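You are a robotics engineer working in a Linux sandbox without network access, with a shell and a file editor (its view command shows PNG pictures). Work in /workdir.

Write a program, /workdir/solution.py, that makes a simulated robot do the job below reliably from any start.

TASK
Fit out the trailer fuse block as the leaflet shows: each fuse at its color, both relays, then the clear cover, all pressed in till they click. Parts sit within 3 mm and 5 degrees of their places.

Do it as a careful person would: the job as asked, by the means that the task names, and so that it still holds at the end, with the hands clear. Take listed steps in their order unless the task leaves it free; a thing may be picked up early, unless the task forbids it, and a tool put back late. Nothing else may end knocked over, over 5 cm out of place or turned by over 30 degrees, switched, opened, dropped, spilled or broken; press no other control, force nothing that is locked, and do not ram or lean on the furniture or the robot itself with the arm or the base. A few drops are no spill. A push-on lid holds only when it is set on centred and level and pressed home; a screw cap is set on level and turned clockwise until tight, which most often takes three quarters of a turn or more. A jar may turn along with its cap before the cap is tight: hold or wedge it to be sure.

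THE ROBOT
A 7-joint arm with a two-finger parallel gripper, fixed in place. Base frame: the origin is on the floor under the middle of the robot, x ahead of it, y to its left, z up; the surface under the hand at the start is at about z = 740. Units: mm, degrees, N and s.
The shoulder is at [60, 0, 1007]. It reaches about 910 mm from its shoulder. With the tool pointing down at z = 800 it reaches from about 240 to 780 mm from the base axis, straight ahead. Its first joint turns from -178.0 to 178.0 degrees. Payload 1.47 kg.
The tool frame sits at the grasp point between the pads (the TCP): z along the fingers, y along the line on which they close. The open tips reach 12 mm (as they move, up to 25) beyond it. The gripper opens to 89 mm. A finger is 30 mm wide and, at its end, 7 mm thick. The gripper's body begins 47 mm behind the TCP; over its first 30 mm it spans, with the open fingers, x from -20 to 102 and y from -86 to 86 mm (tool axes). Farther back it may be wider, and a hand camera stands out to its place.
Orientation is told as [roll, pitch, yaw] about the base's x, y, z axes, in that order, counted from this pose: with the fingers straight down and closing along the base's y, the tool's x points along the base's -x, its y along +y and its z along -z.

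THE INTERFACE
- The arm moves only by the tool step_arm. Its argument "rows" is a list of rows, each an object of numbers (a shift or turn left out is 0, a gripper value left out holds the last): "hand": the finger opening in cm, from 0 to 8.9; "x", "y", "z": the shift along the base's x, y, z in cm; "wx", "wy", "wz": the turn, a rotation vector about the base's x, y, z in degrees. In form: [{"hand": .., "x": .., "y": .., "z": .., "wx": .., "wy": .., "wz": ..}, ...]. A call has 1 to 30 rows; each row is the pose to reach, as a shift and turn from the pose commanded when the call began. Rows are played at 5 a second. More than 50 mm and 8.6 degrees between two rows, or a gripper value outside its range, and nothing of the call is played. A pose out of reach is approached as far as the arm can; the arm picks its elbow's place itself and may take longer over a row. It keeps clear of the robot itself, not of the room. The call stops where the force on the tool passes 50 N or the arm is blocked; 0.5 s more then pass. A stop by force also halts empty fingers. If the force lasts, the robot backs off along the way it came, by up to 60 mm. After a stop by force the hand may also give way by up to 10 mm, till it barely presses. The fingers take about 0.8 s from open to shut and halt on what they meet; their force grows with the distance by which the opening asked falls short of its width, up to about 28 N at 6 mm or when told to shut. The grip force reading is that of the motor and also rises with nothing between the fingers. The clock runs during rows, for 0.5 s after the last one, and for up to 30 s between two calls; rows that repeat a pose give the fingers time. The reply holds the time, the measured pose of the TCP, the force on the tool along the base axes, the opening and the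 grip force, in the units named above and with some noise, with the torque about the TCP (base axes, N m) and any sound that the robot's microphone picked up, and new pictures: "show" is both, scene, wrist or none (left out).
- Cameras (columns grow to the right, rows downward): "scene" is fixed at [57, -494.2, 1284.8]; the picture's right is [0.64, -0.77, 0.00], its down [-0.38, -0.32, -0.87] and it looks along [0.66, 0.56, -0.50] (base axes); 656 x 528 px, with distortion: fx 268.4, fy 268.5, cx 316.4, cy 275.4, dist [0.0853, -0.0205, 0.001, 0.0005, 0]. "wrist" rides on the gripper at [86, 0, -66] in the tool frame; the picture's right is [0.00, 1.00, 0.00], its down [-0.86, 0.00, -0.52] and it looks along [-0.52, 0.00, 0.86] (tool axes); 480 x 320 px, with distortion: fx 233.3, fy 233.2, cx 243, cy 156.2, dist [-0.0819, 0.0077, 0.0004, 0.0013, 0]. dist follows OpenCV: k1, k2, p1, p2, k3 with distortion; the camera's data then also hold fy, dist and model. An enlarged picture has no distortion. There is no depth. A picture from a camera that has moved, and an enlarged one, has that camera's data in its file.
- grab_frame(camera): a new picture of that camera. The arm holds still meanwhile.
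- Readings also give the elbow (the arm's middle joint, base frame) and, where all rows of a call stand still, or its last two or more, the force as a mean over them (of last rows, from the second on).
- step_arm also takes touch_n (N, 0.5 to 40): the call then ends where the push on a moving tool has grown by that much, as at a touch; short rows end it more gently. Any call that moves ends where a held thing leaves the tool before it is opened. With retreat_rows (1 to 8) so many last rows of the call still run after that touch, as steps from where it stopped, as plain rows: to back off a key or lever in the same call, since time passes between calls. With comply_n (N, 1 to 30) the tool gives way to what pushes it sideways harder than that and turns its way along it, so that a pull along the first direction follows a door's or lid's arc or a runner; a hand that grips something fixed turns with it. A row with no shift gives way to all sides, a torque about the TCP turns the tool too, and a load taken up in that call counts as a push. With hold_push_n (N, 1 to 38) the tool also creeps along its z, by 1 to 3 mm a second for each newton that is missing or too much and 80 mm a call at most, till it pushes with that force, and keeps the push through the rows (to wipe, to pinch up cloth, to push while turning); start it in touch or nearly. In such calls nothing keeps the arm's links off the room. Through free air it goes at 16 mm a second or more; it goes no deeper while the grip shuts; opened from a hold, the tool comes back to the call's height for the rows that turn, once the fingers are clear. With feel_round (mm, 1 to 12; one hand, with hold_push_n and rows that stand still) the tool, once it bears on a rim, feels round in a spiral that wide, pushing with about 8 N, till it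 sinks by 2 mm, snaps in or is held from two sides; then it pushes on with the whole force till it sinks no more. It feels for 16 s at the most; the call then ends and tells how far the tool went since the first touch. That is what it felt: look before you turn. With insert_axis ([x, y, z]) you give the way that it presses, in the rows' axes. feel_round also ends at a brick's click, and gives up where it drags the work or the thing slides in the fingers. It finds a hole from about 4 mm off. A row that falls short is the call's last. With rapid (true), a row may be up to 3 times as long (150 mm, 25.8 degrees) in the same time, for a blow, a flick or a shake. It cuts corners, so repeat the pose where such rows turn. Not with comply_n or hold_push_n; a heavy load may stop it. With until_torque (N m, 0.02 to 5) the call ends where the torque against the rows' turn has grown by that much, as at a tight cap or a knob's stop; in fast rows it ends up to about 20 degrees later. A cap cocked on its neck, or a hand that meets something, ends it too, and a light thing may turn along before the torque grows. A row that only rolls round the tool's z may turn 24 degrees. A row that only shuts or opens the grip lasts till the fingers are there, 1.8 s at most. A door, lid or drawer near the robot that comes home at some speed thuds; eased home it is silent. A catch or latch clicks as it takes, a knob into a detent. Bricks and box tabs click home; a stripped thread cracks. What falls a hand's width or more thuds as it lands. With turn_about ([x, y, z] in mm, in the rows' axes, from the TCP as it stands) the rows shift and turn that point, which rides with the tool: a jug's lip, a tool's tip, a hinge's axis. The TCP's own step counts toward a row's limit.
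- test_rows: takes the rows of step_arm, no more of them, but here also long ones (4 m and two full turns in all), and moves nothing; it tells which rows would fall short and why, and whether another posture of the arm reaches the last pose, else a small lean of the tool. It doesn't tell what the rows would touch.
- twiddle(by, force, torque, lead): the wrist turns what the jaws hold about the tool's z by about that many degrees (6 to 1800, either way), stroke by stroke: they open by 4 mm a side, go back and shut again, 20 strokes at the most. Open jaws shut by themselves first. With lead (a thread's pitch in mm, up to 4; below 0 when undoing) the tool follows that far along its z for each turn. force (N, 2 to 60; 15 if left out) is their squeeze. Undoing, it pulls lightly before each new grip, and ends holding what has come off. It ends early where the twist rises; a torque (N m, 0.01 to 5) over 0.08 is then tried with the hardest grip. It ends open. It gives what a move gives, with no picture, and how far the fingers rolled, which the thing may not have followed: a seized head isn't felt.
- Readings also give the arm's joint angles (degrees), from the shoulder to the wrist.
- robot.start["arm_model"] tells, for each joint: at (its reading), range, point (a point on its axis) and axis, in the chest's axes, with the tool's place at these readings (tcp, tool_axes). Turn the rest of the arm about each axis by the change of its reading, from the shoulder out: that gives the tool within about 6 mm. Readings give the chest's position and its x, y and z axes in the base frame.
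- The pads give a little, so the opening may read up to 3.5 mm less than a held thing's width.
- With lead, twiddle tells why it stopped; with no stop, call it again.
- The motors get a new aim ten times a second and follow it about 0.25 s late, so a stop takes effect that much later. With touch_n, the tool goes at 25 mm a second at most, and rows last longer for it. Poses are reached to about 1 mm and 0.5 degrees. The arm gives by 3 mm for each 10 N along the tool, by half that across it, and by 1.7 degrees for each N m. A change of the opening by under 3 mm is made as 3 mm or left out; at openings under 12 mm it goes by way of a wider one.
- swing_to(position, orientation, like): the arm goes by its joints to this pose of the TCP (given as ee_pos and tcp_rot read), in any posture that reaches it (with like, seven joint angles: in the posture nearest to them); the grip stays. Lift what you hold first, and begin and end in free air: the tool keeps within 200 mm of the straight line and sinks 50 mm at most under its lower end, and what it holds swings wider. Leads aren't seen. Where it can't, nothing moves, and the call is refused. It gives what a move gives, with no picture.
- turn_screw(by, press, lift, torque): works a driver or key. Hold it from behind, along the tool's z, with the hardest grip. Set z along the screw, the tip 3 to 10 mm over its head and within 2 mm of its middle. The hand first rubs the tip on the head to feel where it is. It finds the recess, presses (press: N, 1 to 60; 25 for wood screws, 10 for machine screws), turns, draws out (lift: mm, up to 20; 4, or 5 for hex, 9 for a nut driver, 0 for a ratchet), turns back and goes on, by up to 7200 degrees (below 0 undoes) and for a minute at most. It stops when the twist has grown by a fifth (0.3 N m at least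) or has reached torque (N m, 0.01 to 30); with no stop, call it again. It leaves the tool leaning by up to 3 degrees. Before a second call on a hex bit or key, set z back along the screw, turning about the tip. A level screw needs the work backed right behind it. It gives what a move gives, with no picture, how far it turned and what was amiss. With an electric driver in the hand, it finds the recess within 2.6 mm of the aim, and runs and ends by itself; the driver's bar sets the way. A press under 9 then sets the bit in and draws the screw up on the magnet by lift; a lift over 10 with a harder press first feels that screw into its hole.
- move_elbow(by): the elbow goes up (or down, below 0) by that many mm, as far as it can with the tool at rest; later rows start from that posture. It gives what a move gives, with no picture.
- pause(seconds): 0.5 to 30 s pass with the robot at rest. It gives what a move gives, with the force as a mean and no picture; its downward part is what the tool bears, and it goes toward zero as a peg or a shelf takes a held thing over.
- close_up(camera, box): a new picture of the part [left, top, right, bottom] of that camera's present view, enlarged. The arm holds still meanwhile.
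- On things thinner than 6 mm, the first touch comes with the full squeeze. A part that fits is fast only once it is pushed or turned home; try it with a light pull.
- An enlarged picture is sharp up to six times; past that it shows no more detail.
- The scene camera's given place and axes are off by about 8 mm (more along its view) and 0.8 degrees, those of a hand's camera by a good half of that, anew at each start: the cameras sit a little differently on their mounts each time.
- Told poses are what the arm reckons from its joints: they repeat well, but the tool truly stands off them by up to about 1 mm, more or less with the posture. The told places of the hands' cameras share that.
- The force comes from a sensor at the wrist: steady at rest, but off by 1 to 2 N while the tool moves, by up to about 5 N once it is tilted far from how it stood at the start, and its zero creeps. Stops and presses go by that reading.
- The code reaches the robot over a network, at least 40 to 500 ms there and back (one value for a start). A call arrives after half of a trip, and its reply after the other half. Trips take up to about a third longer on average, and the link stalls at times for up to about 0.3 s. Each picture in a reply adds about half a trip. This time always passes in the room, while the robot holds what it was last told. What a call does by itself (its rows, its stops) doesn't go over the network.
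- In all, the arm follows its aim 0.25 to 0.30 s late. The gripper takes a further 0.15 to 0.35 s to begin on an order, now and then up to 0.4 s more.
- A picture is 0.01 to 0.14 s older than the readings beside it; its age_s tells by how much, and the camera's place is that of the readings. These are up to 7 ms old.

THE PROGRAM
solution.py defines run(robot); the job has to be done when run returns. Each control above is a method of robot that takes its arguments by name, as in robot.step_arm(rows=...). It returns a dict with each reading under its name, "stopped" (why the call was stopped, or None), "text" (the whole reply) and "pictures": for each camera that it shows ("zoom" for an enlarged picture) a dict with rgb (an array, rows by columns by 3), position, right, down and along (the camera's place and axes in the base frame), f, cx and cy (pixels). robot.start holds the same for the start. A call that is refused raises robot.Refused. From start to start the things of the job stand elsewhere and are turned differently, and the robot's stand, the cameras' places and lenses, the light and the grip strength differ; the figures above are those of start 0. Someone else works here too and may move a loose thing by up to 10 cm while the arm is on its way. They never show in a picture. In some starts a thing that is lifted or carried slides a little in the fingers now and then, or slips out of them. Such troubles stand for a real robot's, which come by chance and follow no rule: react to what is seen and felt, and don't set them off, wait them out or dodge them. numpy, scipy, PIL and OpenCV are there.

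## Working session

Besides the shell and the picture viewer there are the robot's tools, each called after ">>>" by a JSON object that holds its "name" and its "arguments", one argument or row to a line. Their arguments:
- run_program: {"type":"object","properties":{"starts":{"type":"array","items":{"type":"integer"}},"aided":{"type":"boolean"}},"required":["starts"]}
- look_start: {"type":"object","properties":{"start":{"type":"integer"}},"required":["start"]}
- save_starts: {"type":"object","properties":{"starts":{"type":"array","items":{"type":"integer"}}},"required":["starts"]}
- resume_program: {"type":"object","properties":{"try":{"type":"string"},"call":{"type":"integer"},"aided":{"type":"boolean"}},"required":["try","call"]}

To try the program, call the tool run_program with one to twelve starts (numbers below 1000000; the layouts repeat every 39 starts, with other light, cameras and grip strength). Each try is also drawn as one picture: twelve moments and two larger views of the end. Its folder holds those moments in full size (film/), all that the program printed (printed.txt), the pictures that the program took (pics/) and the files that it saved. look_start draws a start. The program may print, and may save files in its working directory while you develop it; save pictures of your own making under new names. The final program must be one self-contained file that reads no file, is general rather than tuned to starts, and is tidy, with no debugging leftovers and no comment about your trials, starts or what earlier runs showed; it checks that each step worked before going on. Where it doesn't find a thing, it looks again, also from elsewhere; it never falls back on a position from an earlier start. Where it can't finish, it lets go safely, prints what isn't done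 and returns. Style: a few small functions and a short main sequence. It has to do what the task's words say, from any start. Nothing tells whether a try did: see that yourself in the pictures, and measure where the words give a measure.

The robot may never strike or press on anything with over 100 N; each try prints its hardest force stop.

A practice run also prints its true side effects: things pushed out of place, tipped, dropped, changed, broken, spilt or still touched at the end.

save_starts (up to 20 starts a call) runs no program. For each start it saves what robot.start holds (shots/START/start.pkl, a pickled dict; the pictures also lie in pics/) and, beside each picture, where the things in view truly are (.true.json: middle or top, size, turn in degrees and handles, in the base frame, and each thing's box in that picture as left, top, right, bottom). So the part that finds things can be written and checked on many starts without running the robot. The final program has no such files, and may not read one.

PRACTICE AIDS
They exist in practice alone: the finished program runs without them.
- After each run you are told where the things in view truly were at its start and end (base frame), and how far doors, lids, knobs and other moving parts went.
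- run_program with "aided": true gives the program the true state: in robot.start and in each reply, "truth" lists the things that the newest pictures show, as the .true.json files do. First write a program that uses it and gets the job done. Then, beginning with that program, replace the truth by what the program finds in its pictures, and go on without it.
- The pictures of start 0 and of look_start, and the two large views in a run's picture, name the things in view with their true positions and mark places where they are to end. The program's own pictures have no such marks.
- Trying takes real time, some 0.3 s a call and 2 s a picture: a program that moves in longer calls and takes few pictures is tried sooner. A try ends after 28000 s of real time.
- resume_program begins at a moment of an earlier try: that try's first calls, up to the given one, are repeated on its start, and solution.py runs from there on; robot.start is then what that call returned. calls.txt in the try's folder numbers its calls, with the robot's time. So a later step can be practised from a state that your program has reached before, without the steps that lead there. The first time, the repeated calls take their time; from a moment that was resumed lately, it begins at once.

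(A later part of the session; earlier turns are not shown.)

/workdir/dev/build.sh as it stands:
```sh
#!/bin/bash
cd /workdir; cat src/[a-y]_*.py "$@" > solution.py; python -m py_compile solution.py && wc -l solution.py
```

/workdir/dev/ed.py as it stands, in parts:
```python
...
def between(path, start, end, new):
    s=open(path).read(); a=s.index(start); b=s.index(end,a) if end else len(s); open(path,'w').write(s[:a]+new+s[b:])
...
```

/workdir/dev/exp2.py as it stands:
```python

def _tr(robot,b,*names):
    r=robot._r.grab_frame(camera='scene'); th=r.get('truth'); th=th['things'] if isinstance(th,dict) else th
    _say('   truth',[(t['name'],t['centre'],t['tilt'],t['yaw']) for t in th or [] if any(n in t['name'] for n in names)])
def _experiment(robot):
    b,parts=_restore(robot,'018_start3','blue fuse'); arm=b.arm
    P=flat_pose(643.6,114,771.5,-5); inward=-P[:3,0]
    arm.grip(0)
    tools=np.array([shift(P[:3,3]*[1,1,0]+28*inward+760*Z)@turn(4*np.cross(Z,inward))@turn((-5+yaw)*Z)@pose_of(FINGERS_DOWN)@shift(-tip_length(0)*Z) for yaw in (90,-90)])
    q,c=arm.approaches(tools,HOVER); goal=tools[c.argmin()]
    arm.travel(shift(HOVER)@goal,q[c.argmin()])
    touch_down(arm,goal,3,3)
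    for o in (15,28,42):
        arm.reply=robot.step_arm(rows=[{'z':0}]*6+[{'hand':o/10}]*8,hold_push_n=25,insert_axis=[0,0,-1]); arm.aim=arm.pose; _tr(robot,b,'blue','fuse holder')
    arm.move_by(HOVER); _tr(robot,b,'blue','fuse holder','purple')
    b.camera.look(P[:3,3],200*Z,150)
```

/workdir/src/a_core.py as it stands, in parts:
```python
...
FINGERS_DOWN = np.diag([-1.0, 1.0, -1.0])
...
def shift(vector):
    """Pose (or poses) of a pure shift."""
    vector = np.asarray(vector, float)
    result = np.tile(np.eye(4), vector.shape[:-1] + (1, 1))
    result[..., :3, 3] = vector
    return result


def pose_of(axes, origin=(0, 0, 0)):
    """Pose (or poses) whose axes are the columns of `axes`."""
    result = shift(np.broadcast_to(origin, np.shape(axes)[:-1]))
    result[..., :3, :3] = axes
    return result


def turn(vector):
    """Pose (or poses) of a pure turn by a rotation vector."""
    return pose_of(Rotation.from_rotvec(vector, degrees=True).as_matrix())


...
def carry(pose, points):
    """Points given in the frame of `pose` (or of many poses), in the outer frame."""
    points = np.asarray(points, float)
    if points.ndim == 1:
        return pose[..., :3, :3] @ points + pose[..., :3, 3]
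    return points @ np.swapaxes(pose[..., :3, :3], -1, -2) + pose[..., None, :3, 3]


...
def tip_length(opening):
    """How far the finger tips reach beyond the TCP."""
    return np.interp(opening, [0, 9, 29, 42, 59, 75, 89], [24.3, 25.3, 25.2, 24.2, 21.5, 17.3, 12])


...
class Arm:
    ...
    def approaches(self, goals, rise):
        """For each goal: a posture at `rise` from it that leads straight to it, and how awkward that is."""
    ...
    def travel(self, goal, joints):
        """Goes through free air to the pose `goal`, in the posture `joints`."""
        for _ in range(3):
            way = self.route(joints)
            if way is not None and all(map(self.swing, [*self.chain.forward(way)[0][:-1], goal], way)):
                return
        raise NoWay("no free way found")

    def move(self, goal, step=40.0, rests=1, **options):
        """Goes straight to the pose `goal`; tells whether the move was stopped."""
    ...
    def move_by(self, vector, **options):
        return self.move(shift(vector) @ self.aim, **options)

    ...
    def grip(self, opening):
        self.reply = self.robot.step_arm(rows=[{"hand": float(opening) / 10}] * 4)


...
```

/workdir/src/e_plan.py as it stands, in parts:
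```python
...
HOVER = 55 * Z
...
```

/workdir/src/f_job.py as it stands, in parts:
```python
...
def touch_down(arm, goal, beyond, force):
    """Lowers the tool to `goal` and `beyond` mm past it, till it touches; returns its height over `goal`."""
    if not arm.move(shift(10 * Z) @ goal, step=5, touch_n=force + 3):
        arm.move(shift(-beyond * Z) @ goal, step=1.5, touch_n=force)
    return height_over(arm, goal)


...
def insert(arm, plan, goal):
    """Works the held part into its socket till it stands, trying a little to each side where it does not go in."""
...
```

```bash
cd /workdir && grep -v swing runs/020_start3/log.txt | sed -E "s/\[-?[0-9]+(, -?[0-9]+){6}\]//" | cut -c1-220 | sed -n 4,14p
```

```text
touch_down P([614.0, 116.6, 784.2] r[130, 120, 4]) 3 3 -> 0.16 [pic 0 call 8 cpu 0.0]
    . 9 step_ {'hold_push_n': 25, 'insert_axis': [0, 0, -1]} 170.0 [619.5, 117.8, 782.0] [5.5, 0.0, -95.0] F [-6.0, -1.0, 24.5] w 25.0  
   truth [('blue fuse', [654.0, 115.0, 764.0], 3, 86.0), ('fuse holder', [615.0, 133.0, 750.0], 0, -94.0)]
    . 10 step_ {'hold_push_n': 25, 'insert_axis': [0, 0, -1]} 170.8 [621.9, 118.1, 783.3] [5.8, 0.0, -95.0] F [-1.6, -0.2, 2.5] w 14.4  ['stopped in row 1: the held thing left the tool; the commanded pose is now the meas
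   truth [('blue fuse', [655.0, 115.0, 764.0], 3, 86.0), ('fuse holder', [615.0, 133.0, 750.0], 0, -94.0)]
    . 11 step_ {'hold_push_n': 25, 'insert_axis': [0, 0, -1]} 174.9 [627.4, 119.2, 770.8] [7.3, 0.0, -94.9] F [-7.7, -1.5, 23.3] w 46.8  
   truth [('blue fuse', [665.0, 115.0, 763.0], 9, 84.0), ('fuse holder', [625.0, 135.0, 750.0], 0, -96.0)]
    . 12 step_  175.9 [622.7, 117.8, 809.2] [5.7, -0.1, -95.0] F [0.3, -0.2, -0.1] w 41.7  ['stopped in row 3: the held thing left the tool; the commanded pose is now the measured one']
   truth [('blue fuse', [661.0, 113.0, 763.0], 9, 82.0), ('purple fuse', [624.0, 151.0, 765.0], 0, -98.0), ('fuse holder', [622.0, 134.0, 750.0], 0, -98.0)]
    . 17 step_  182.2 [579.2, 102.0, 883.3] [0.0, 16.3, -169.1] F [0.1, 0.0, 0.0] w 42.1  
```

```bash
cd /workdir && python - <<'EOF'
import sys; sys.path.insert(0,'dev'); from ed import *
between('dev/exp2.py',"    arm.grip(0)\n",None,"""    tools=np.array([shift(P[:3,3]*[1,1,0]+760*Z)@turn((-5+yaw)*Z)@pose_of(FINGERS_DOWN)@shift(-tip_length(29)*Z) for yaw in (90,-90)])
    q,c=arm.approaches(tools,HOVER); goal=tools[c.argmin()]
    arm.travel(shift(HOVER)@goal,q[c.argmin()]); arm.grip(41)
    touch_down(arm,goal,4,3); arm.move_by(1*Z); arm.grip(0); _tr(robot,b,'blue','fuse holder')
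    start=arm.aim; pivot=carry(start,tip_length(29)*Z)+21.6*inward-1*Z
    for a in (10,20,30,40,50,58):
        arm.move(shift(pivot)@turn(a*np.cross(Z,inward))@shift(-pivot)@start,step=3); _tr(robot,b,'blue','fuse holder')
    arm.move_by(25*Z,step=5); _tr(robot,b,'blue','fuse holder','purple')
""")
EOF
dev/build.sh dev/tail_debug.py dev/exp2.py
```

```text
1352 solution.py
```

>>> {"name": "resume_program", "arguments": {
  "try": "018_start3",
  "call": 113,
  "aided": true
}}

```text
start 3: the program ran to its end; ended at 179 s after 25 calls; force stops 0; side effects: fb blue is still touched; picture: runs/021_start3/film.png
truly, at the start (base frame, mm): red fuse middle [500.0, 321.0, 744.0], turned 176.0 degrees; yellow fuse middle [716.0, 263.0, 744.0], turned -79.0 degrees; green fuse middle [425.0, 64.0, 744.0], turned 134.0 degrees; orange fuse middle [514.0, 88.0, 744.0], turned 130.0 degrees; blue fuse middle [645.0, 114.0, 765.0], turned 85.0 degrees; relay middle [435.0, -220.0, 752.0], turned 130.0 degrees; relay middle [387.0, -365.0, 752.0], turned -26.0 degrees; fuse block cover middle [655.0, -448.0, 765.0], turned -83.0 degrees; purple fuse middle [608.0, 150.0, 765.0], turned -95.0 degrees; fuse holder middle [606.0, 133.0, 750.0], turned -95.0 degrees
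truly, at the end (base frame, mm): yellow fuse middle [716.0, 263.0, 744.0], turned -79.0 degrees; green fuse middle [581.0, -48.0, 786.0], turned 90.0 degrees; orange fuse middle [514.0, 88.0, 744.0], turned 130.0 degrees; blue fuse middle [635.0, 115.0, 800.0], turned 84.0 degrees; relay middle [435.0, -220.0, 752.0], turned 130.0 degrees; relay middle [387.0, -365.0, 752.0], turned -26.0 degrees; fuse block cover middle [655.0, -448.0, 765.0], turned -83.0 degrees; purple fuse middle [608.0, 150.0, 779.0], turned -96.0 degrees; fuse holder middle [613.0, 132.0, 766.0], turned -96.0 degrees; leaflet middle [838.0, -23.0, 873.0], turned -108.0 degrees
```

```bash
cd /workdir && grep -v swing runs/021_start3/log.txt | cut -c1-200 | sed -n 4,24p
```

```text
touch_down P([643.6, 114.0, 785.2] r[133, 122, 0]) 4 3 -> -1.30 [pic 0 call 8 cpu 0.0]
    . 9 step_  167.4 [643.8, 114.0, 784.9] [0.0, 0.0, -94.8] F [0.2, -0.1, -0.3] w 40.6 [12, 37, 0, 97, 0, 47, -74] 
    . 10 step_  169.4 [643.9, 114.0, 784.9] [0.0, 0.0, -94.8] F [0.4, -0.2, 0.1] w 29.2 [11, 37, 0, 97, 0, 47, -74] 
   truth [('blue fuse', [644.0, 114.0, 765.0], 0, 85.0), ('fuse holder', [605.0, 133.0, 750.0], 0, -95.0)]
    . 11 step_  170.8 [640.9, 114.7, 794.0] [9.5, -0.1, -94.9] F [0.7, 0.1, 7.3] w 28.9 [14, 31, -2, 108, -3, 32, -71] 
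   truth [('blue fuse', [644.0, 115.0, 774.0], 9, 85.0), ('fuse holder', [608.0, 133.0, 754.0], 7, -95.0)]
    . 12 step_  172.1 [634.5, 115.4, 799.7] [19.0, -0.1, -95.0] F [-2.1, -0.7, 13.2] w 29.2 [19, 27, -7, 118, -9, 17, -64] 
   truth [('blue fuse', [641.0, 115.0, 780.0], 18, 85.0), ('fuse holder', [607.0, 133.0, 756.0], 11, -96.0)]
    . 13 step_  173.4 [628.4, 115.8, 803.5] [28.9, -0.1, -95.1] F [-3.2, -1.2, 16.8] w 29.6 [32, 26, -21, 127, -17, 2, -53] 
   truth [('blue fuse', [638.0, 115.0, 785.0], 27, 84.0), ('fuse holder', [607.0, 133.0, 758.0], 14, -96.0)]
    . 14 step_  174.8 [623.6, 116.4, 804.3] [38.7, 0.1, -95.1] F [-2.8, 0.1, 18.7] w 30.0 [51, 32, -40, 133, -14, -15, -48] 
   truth [('blue fuse', [637.0, 115.0, 786.0], 34, 84.0), ('fuse holder', [608.0, 133.0, 758.0], 14, -96.0)]
    . 15 step_  176.0 [618.3, 116.8, 803.8] [49.4, 0.0, -95.1] F [0.5, 0.0, 18.9] w 31.2 [63, 43, -49, 138, -3, -31, -47] 
   truth [('blue fuse', [636.0, 115.0, 787.0], 40, 84.0), ('fuse holder', [608.0, 133.0, 758.0], 13, -96.0)]
    . 16 step_  177.3 [614.1, 116.7, 802.6] [57.5, 0.0, -95.1] F [0.3, 0.6, 20.1] w 32.0 [67, 52, -50, 139, 7, -42, -46] 
   truth [('blue fuse', [635.0, 115.0, 787.0], 44, 84.0), ('fuse holder', [608.0, 133.0, 757.0], 13, -96.0)]
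    . 17 step_  179.2 [611.8, 116.8, 815.8] [57.9, -0.3, -95.1] F [0.0, -0.3, -2.2] w 30.0 [69, 50, -51, 141, 7, -41, -47] 
   truth [('blue fuse', [635.0, 115.0, 800.0], 52, 84.0), ('purple fuse', [608.0, 150.0, 779.0], 22, -96.0), ('fuse holder', [613.0, 132.0, 766.0], 22, -96.0)]
```

```bash
cd /workdir && wc -l src/*.py dev/*.py dev/*.sh && ls runs | tail -20
```

```text
   426 src/a_core.py
    44 src/b_block.py
   209 src/c_vision.py
    57 src/d_find.py
   135 src/e_plan.py
   389 src/f_job.py
    27 dev/base0.py
    94 dev/base1.py
     5 dev/ed.py
    13 dev/exp1.py
    15 dev/exp2.py
    44 dev/geo.py
    13 dev/geo2.py
    22 dev/geo3.py
    22 dev/geo4.py
    17 dev/held.py
    15 dev/lib.py
    13 dev/mont.py
    12 dev/pk.py
    16 dev/rectscene.py
    24 dev/rl.py
     8 dev/show.py
    18 dev/t_acc.py
     9 dev/t_b3.py
    11 dev/t_blk.py
    17 dev/t_cal.py
    13 dev/t_cal2.py
    17 dev/t_cal3.py
    16 dev/t_ch.py
    36 dev/t_col.py
    12 dev/t_cov.py
     9 dev/t_cov2.py
    15 dev/t_env.py
    29 dev/t_fit.py
    14 dev/t_geo.py
    15 dev/t_kin.py
    18 dev/t_lev.py
    11 dev/t_odd.py
    10 dev/t_r.py
    11 dev/t_route.py
    16 dev/t_s6.py
    16 dev/t_show2.py
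    24 dev/t_sv.py
     8 dev/t_x.py
    52 dev/tail_collect.py
    77 dev/tail_debug.py
     4 dev/xshow.py
     2 dev/build.sh
     2 dev/calls.sh
     3 dev/lg.sh
  2105 total
012_start0
013_start0
014_start0
015_start0
016_start1
016_start10
016_start3
016_start4
016_start5
016_start6
017_start5
018_start10
018_start3
018_start5
018_start6
018_start7
018_start8
019_start3
020_start3
021_start3
```

```bash
cd /workdir && cat src/a_core.py
```

```text
"""Fits out the trailer fuse block: five fuses, two relays, then the clear cover.

Lengths are in mm, angles in degrees, and poses are 4 x 4 matrices in the base frame.
"""
from contextlib import suppress
from dataclasses import dataclass
from itertools import islice, product

import cv2
import numpy as np
from scipy.optimize import least_squares
from scipy.spatial.transform import Rotation

TABLE = 740.0
X, Y, Z = np.eye(3)
FINGERS_DOWN = np.diag([-1.0, 1.0, -1.0])
NO_LOAD = np.zeros((0, 4))
RANDOM = np.random.default_rng(0)


class Setback(Exception):
    """A step did not work out; the caller looks again and tries anew."""


class NoWay(Setback):
    """The arm found no way to a posture; another posture may do."""


# ---------------------------------------------------------------- geometry

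def shift(vector):
    """Pose (or poses) of a pure shift."""
    vector = np.asarray(vector, float)
    result = np.tile(np.eye(4), vector.shape[:-1] + (1, 1))
    result[..., :3, 3] = vector
    return result


def pose_of(axes, origin=(0, 0, 0)):
    """Pose (or poses) whose axes are the columns of `axes`."""
    result = shift(np.broadcast_to(origin, np.shape(axes)[:-1]))
    result[..., :3, :3] = axes
    return result


def turn(vector):
    """Pose (or poses) of a pure turn by a rotation vector."""
    return pose_of(Rotation.from_rotvec(vector, degrees=True).as_matrix())


def flat_pose(x, y, z, yaw):
    return shift([x, y, z]) @ turn(yaw * Z)


def carry(pose, points):
    """Points given in the frame of `pose` (or of many poses), in the outer frame."""
    points = np.asarray(points, float)
    if points.ndim == 1:
        return pose[..., :3, :3] @ points + pose[..., :3, 3]
    return points @ np.swapaxes(pose[..., :3, :3], -1, -2) + pose[..., None, :3, 3]


def inverse(pose):
    return np.linalg.inv(pose)


def turn_between(start, end):
    """Rotation vector that takes the axes of `start` to those of `end`."""
    change = end[..., :3, :3] @ np.swapaxes(start[..., :3, :3], -1, -2)
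    return Rotation.from_matrix(change).as_rotvec(degrees=True)


def norm(vectors):
    return np.linalg.norm(vectors, axis=-1)


def unit(vectors):
    return vectors / np.maximum(norm(vectors), 1e-9)[..., None]


def grid(*axes):
    return np.array(list(product(*axes)), float)


@dataclass
class Box:
    pose: np.ndarray
    size: tuple

    def corners(self):
        return carry(self.pose, grid(*[(-0.5, 0.5)] * 3) * self.size)

    def distance(self, points):
        beyond = np.abs((points - self.pose[:3, 3]) @ self.pose[:3, :3]) - np.divide(self.size, 2)
        return norm(np.maximum(beyond, 0)) + np.minimum(beyond.max(-1), 0)


# ---------------------------------------------------------------- the robot's body

ELBOW_STOP = -55
BODY = np.array([[0, 0, -66, 22], [0, 0, -150, 42], [0, 0, -190, 45], [-42, 0, -115, 20],
                 [88, 0, -76, 22], [62, 0, -110, 22]])


def tip_length(opening):
    """How far the finger tips reach beyond the TCP."""
    return np.interp(opening, [0, 9, 29, 42, 59, 75, 89], [24.3, 25.3, 25.2, 24.2, 21.5, 17.3, 12])


def finger_balls(opening):
    """Points (x, y, z, radius) on both fingers, in the tool frame."""
    half, tip = opening / 2, tip_length(opening)
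    across = np.linspace(-15, 15, 7)
    one = np.vstack([grid(across, half + np.array([0, 7]), tip - np.array([0, 8, 16]), [0]),
                     grid(across[::3], half + np.array([0, 12]), tip - np.array([18, 30, 42]), [0])])
    return np.vstack([one, one * [1, -1, 1, 1]])


def hand_balls(opening):
    """Balls (x, y, z, radius) that cover the gripper behind its fingers, and the camera."""
    half, tip = opening / 2, tip_length(opening)
    one = np.array([[0, half + 8, tip - 50, 16], [0, half + 23, tip - 66, 19], [0, 42, -72, 22],
                    [0, 22, -112, 39]])
    return np.vstack([one, one * [1, -1, 1, 1], BODY])


class Kinematics:
    """The arm's chain, for many postures at once."""

    def __init__(self, start):
        model = start["arm_model"]
        chest = shift(start["chest position"])
        self.zero = np.array(model["at"])
        self.low, self.high = np.array(model["range"]).T
        self.points = carry(chest, model["point"])
        self.axes = unit(np.array(model["axis"]))
        axes = Rotation.from_matrix(np.transpose(model["tool_axes"])).as_matrix()
        self.tool = chest @ pose_of(axes, model["tcp"])
        self.shoulder = self.points[0]

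    def forward(self, joints):
        """Tool poses, and each joint's place and axis."""
        link, points, axes = np.tile(np.eye(4), (len(joints), 1, 1)), [], []
        for point, axis, angle in zip(self.points, self.axes, (joints - self.zero).T):
            points.append(carry(link, point))
            axes.append(link[:, :3, :3] @ axis)
            step = turn(angle[:, None] * axis)
            step[:, :3, 3] = point - step[:, :3, :3] @ point
            link = link @ step
        return link @ self.tool, np.stack(points, 1), np.stack(axes, 1)

    def converge(self, goals, joints, steps=25):
        """Postures near `joints` that reach `goals`, and whether each does so within its limits."""
        for _ in range(steps):
            tool, points, axes = self.forward(joints)
            error = np.hstack([goals[:, :3, 3] - tool[:, :3, 3], 200 * np.radians(turn_between(tool, goals))])
            rates = np.concatenate([np.cross(axes, tool[:, None, :3, 3] - points), 200 * axes], 2)
            damped = np.swapaxes(rates, 1, 2) @ rates + 60 * np.eye(6)
            change = np.degrees(rates @ np.linalg.solve(damped, error[..., None]))[..., 0]
            change[:, :6] *= np.minimum(1, 25 / (np.abs(change[:, :6]).max(1, keepdims=True) + 1e-9))
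            joints = (joints + change + 180) % 360 - 180
        inside = ((joints > self.low + 8) & (joints < self.high - 8)).all(1)
        return joints, inside & (norm(error) < 1) & (joints[:, 3] > 34)

    def postures(self, goals):
        """Several postures for each goal, with how awkward each is (infinite if it is no solution)."""
        wrists = (0, 70), (75, 50), (-75, 50), (0, -40)
        seeds = np.array([[-0.5 * q3, 25, q3, 110, *wrist, 0] for q3 in (0, 35, -35) for wrist in wrists])
        reach = carry(goals, -240 * Z) - self.shoulder
        joints = np.tile(seeds, (len(goals), 1))
        joints[:, 0] += np.repeat(np.degrees(np.arctan2(reach[:, 1], reach[:, 0])), len(seeds))
        goals = np.repeat(goals, len(seeds), 0)
        tool = self.forward(joints)[0]
        across = np.einsum("ni,nij->nj", goals[:, :3, 0], tool[:, :3, :2])
        joints[:, 6] = np.degrees(np.arctan2(across[:, 1], across[:, 0]))
        joints, solved = self.converge(goals, joints)
        beyond = np.abs(joints - [0, 20, 0, 100, 0, 40, 0]) - [90, 55, 0, 50, 60, 75, 140]
        cost = np.maximum(beyond, 0) @ [1, 1, 0.5, 2, 0.5, 2, 1.5]
        return joints.reshape(-1, len(seeds), 7), np.where(solved, cost, np.inf).reshape(-1, len(seeds))


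class Room:
    """What the robot has to keep clear of: the table top, named boxes, and a map of low clutter."""

    MAP, MAP_SIZE = shift([500, 0, TABLE + 20]), (1400, 2200)
    WOOD, PARTS = 21, 48

    def __init__(self):
        self.boxes = {"robot": Box(shift([-100, 0, 900]), (500, 260, 500)),
                      "mast": Box(shift([-350, 0, 1200]), (440, 300, 1200))}
        self.heights = np.full(self.MAP_SIZE, self.WOOD, np.uint8)
        self.gaps = {self.WOOD: np.zeros(self.MAP_SIZE)}

    def cells(self, points):
        cells = points[..., :2] - self.MAP[:2, 3] + np.divide(self.MAP_SIZE, 2)
        return np.clip(cells, 0, np.subtract(self.MAP_SIZE, 1)).astype(np.int32)

    def note(self, heights, boxes=()):
        """Takes a newer map of the clutter's heights, with 255 where it shows nothing; `boxes` stand for themselves."""
        self.heights = np.where(heights == 255, self.heights, heights)
        for box in boxes:
            cv2.fillConvexPoly(self.heights, cv2.convexHull(self.cells(box.corners())[:, ::-1].copy()), 0)
        self.gaps = {level: cv2.distanceTransform((self.heights < level).astype(np.uint8), cv2.DIST_L2, 5)
                     for level in (self.WOOD, self.PARTS)}

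    def clearance(self, centres, radii, ignore=()):
        """Smallest gap between a set of balls (or each of many sets) and the room."""
        above = centres[..., 2] - TABLE
        gap = np.full_like(above, 500) if "table" in ignore else above
        rows, columns = np.moveaxis(self.cells(centres), -1, 0)
        for level, gaps in self.gaps.items():
            gap = np.minimum(gap, np.hypot(gaps[rows, columns], np.maximum(above - level, 0)))
        for name, box in self.boxes.items():
            if name not in ignore:
                gap = np.minimum(gap, box.distance(centres))
        return (gap - radii).min(-1)


class Arm:
    """Moves the robot and keeps its latest readings."""

    def __init__(self, robot, room):
        self.robot, self.room, self.chain = robot, room, Kinematics(robot.start)
        self.reply = robot.start
        self.aim = self.pose
        self.load, self.refused = NO_LOAD, []

    @property
    def pose(self):
        axes = Rotation.from_euler("xyz", self.reply["tcp_rot"], degrees=True).as_matrix()
        return pose_of(axes @ FINGERS_DOWN, self.reply["ee_pos"])

    @property
    def joints(self):
        return np.array(self.reply["joint angles"], float)

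    @property
    def opening(self):
        return self.reply["grip_width"]

    def link_clearance(self, points):
        """Gap round the elbow, forearm and wrist, given the joints' places."""
        forearm = points[:, 3, None] + np.linspace(0, 1, 5)[:, None] * (points[:, 5] - points[:, 3])[:, None]
        gap = self.room.clearance(np.concatenate([forearm, points[:, 6:]], 1), 55, ignore=("robot",))
        return np.minimum(gap, points[:, 3, 0] - ELBOW_STOP)

    def clearance(self, joints):
        """Gap between the room and the arm, with its hand and load, for each posture."""
        tool, points, _ = self.chain.forward(joints)
        tips = grid([0], np.array([-1, 1]) * (self.opening / 2 + 3), [tip_length(self.opening) - 10], [18])
        balls = np.vstack([tips, hand_balls(self.opening), self.load])
        gap = np.minimum(self.room.clearance(carry(tool, balls[:, :3]), balls[:, 3]), self.link_clearance(points))
        for posture in self.refused:
            if np.abs(self.joints - posture).max() > 8:
                gap[np.abs(joints - posture).max(1) < 8] = -np.inf
        return gap

    def approaches(self, goals, rise):
        """For each goal: a posture at `rise` from it that leads straight to it, and how awkward that is."""
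        joints, costs = self.chain.postures(goals)
        ends = joints.reshape(-1, 7)
        starts, solved = self.chain.converge(np.repeat(shift(rise) @ goals, joints.shape[1], 0), ends, steps=8)
        solved &= (np.abs(starts - ends).max(1) < 30) & (self.link_clearance(self.chain.forward(ends)[1]) > 8)
        solved &= self.clearance(starts) > -np.inf
        costs = np.where(solved.reshape(costs.shape), costs + 0.05 * norm(joints - self.joints), np.inf)
        return starts.reshape(joints.shape)[np.arange(len(goals)), costs.argmin(1)], costs.min(1)

    def route(self, goal):
        """Postures along a short, free way to the posture `goal`; None if none is found."""
        ends, along = np.array([self.joints, goal]), np.linspace(0, 1, 25)[:, None]
        first, last = np.maximum(self.clearance(ends), -100) - 3
        margin = np.minimum(30, np.minimum(first + 150 * along, last + 150 * (1 - along)))[:, 0]
        straight = ends[0] + along * (ends[1] - ends[0])
        bows = np.hstack([np.sin(np.pi * along), 0.4 * np.sin(2 * np.pi * along)])
        bend, shortest, way = np.zeros((2, 7)), np.inf, None
        for spread in (0, 8, 16, 12, 8, 6, 25, 16, 12, 8, 5):
            bends = bend + RANDOM.normal(0, spread, (100 if spread else 1, 2, 7))
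            ways = straight + bows @ bends
            tool = self.chain.forward(ways.reshape(-1, 7))[0][:, :3, 3].reshape(len(ways), -1, 3)
            faults = (margin - self.clearance(ways.reshape(-1, 7)).reshape(len(ways), -1)).clip(0, 300).sum(1)
            faults += np.maximum(self.chain.low - 2 - ways, ways - self.chain.high - 2).clip(0).sum((1, 2))
            lengths = norm(np.diff(tool, axis=1)).sum(1) + norm(np.diff(ways, axis=1)).sum(1)
            bend = bends[np.argsort(lengths + 5 * faults)[:4]].mean(0)
            lengths[faults > 0] = np.inf
            if lengths.min() < shortest:
                shortest, way = lengths.min(), ways[lengths.argmin()]
            if way is not None and spread in (0, 6, 5):
                legs = int(max(np.abs(ends[1] - ends[0]) / [30, 30, 40, 30, 50, 50, 120])) + (4 if spread else 1)
                return way[np.linspace(0, 24, legs + 1).round().astype(int)[1:]]
        return None

    def swing(self, pose, posture):
        """Goes by the joints to a pose near by; tells whether the robot accepted that."""
        angles = Rotation.from_matrix(pose[:3, :3] @ FINGERS_DOWN).as_euler("xyz", degrees=True)
        try:
            self.reply = self.robot.swing_to(position=pose[:3, 3].tolist(), orientation=angles.tolist(),
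                                             like=posture.tolist())
        except self.robot.Refused:
            self.refused.append(posture)
            return False
        self.aim = self.pose if self.reply["stopped"] else pose
        if self.reply["stopped"]:
            raise Setback(self.reply["stopped"])
        return True

    def travel(self, goal, joints):
        """Goes through free air to the pose `goal`, in the posture `joints`."""
        for _ in range(3):
            way = self.route(joints)
            if way is not None and all(map(self.swing, [*self.chain.forward(way)[0][:-1], goal], way)):
                return
        raise NoWay("no free way found")

    def move(self, goal, step=40.0, rests=1, **options):
        """Goes straight to the pose `goal`; tells whether the move was stopped."""
        offset, spin = goal[:3, 3] - self.aim[:3, 3], turn_between(self.aim, goal)
        count = int(np.clip(np.ceil(max(norm(offset) / step, norm(spin) / 7)), 1, 30 - rests))
        rows = [dict(zip(("x", "y", "z", "wx", "wy", "wz"), np.r_[share * offset / 10, share * spin].tolist()))
                for share in np.minimum(np.arange(1, count + rests + 1) / count, 1)]
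        self.reply = self.robot.step_arm(rows=rows, **options)
        if "row's line" in self.reply["text"]:
            share = np.clip((self.pose - self.aim)[:3, 3] @ offset / (offset @ offset + 1e-9), 0, 1)
            self.aim = pose_of((turn(share * spin) @ self.aim)[:3, :3], self.aim[:3, 3] + share * offset)
        elif self.reply["stopped"] or "out of reach" in self.reply["text"]:
            self.aim = self.pose
        else:
            self.aim = goal
        return bool(self.reply["stopped"])

    def move_by(self, vector, **options):
        return self.move(shift(vector) @ self.aim, **options)

    def push(self, force):
        """Pushes straight down for two seconds, giving way sideways; returns the reply's text."""
        self.reply = self.robot.step_arm(rows=[{"z": 0}] * 10, hold_push_n=force, comply_n=1.5, insert_axis=[0, 0, -1])
        self.aim = self.pose
        return self.reply["text"]

    def grip(self, opening):
        self.reply = self.robot.step_arm(rows=[{"hand": float(opening) / 10}] * 4)


# ---------------------------------------------------------------- the hand camera

class View:
    """An undistorted picture and the place it was taken from."""

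    def __init__(self, picture, camera):
        self.rgb, self.camera = picture["rgb"], camera
        self.told = Camera.told_pose(picture)
        self.focal, self.centre = picture["f"], np.array([picture["cx"], picture["cy"]])

    @property
    def pose(self):
        return self.told @ self.camera.correction

    def project(self, points):
        pose = self.pose
        local = (points - pose[:3, 3]) @ pose[:3, :3]
        return self.centre + self.focal * local[..., :2] / np.maximum(local[..., 2:], 1)

    def laid_flat(self, image, frame, size, scale=1.0, border=255, blend=cv2.INTER_NEAREST):
        """An image of this view laid onto the x-y plane of `frame`: rows run along x, columns along y."""
        lens = np.array([[self.focal, 0, self.centre[0]], [0, self.focal, self.centre[1]], [0, 0, 1]])
        local = inverse(self.pose) @ frame @ shift([(scale - size[0]) / 2, (scale - size[1]) / 2, 0])
        mapping = lens @ (local[:3, [1, 0, 3]] * [scale, scale, 1])
        cells = round(size[1] / scale), round(size[0] / scale)
        return cv2.warpPerspective(image, mapping, cells, flags=blend | cv2.WARP_INVERSE_MAP, borderValue=border)

    def on_level(self, pixels, height):
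        """Where the rays through `pixels` meet the level at `height`."""
        pose, pixels = self.pose, np.asarray(pixels, float)
        rays = np.concatenate([(pixels - self.centre) / self.focal, np.ones_like(pixels[..., :1])], -1) @ pose[:3, :3].T
        return pose[:3, 3] + rays * (height - pose[2, 3]) / rays[..., 2:]


class Camera:
    """Aims the hand camera and takes its pictures."""

    def __init__(self, arm):
        self.arm, self.lens = arm, arm.robot.start["pictures"]["wrist"]
        self.mount = inverse(arm.pose) @ self.told_pose(self.lens)
        self.correction, self.table_tint = np.eye(4), np.zeros(2)

    @staticmethod
    def told_pose(picture):
        axes = np.transpose([picture["right"], picture["down"], picture["along"]])
        return pose_of(Rotation.from_matrix(axes).as_matrix(), picture["position"])

    def shoot(self, target, span):
        """A picture, from where the camera is, that shows `span` mm around `target`."""
        local = carry(inverse(self.arm.pose @ self.mount @ self.correction), target)
        size = np.array(self.lens["rgb"].shape[1::-1])
        half = size / 2 * np.clip(self.lens["f"] * span / local[2] / size[1], 0.1, 0.6)
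        middle = np.clip([self.lens["cx"], self.lens["cy"]] + self.lens["f"] * local[:2] / local[2], half, size - half)
        box = np.r_[middle - half, middle + half].round().astype(int).tolist()
        return View(self.arm.robot.close_up(camera="wrist", box=box)["pictures"]["zoom"], self)

    def aim_at(self, target, offset, top=None):
        """Brings the camera to about `offset` from `target`, which then shows above the fingers.

        `top` is the level direction that is to point to the top of the picture.
        """
        outward = unit((target - self.arm.chain.shoulder) * [1, 1, 0])
        goals, costs = [], []
        for back, up, spin in product((0, 40, 90, 150, 230), (0, 50), (0, 30, -30, 70, -70)):
            eye = target + offset - back * outward + up * Z
            sight = unit(target - eye)
            right = unit(np.cross(sight, carry(turn(spin * Z), outward if top is None else top)))
            camera = pose_of(np.transpose([right, np.cross(sight, right), sight]), eye) @ turn(-15 * X)
            goals.append(camera @ inverse(self.mount))
            costs.append(back + up + abs(spin) * (0.5 if top is None else 3))
        joints, awkward = self.arm.chain.postures(np.array(goals))
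        costs = awkward + np.array(costs)[:, None] + 0.1 * norm(joints - self.arm.joints)
        costs[self.arm.clearance(joints.reshape(-1, 7)).reshape(costs.shape) < 30] = np.inf
        for index in np.argsort(costs, None)[:5]:
            goal, posture = np.unravel_index(index, costs.shape)
            with suppress(NoWay):
                if np.isfinite(costs[goal, posture]):
                    self.arm.travel(goals[goal], joints[goal, posture])
                    return self.arm.move(self.arm.aim)
        raise NoWay("no place to look from")

    def look(self, target, offset, span, top=None):
        self.aim_at(target, offset, top)
        return self.shoot(target, span)
```

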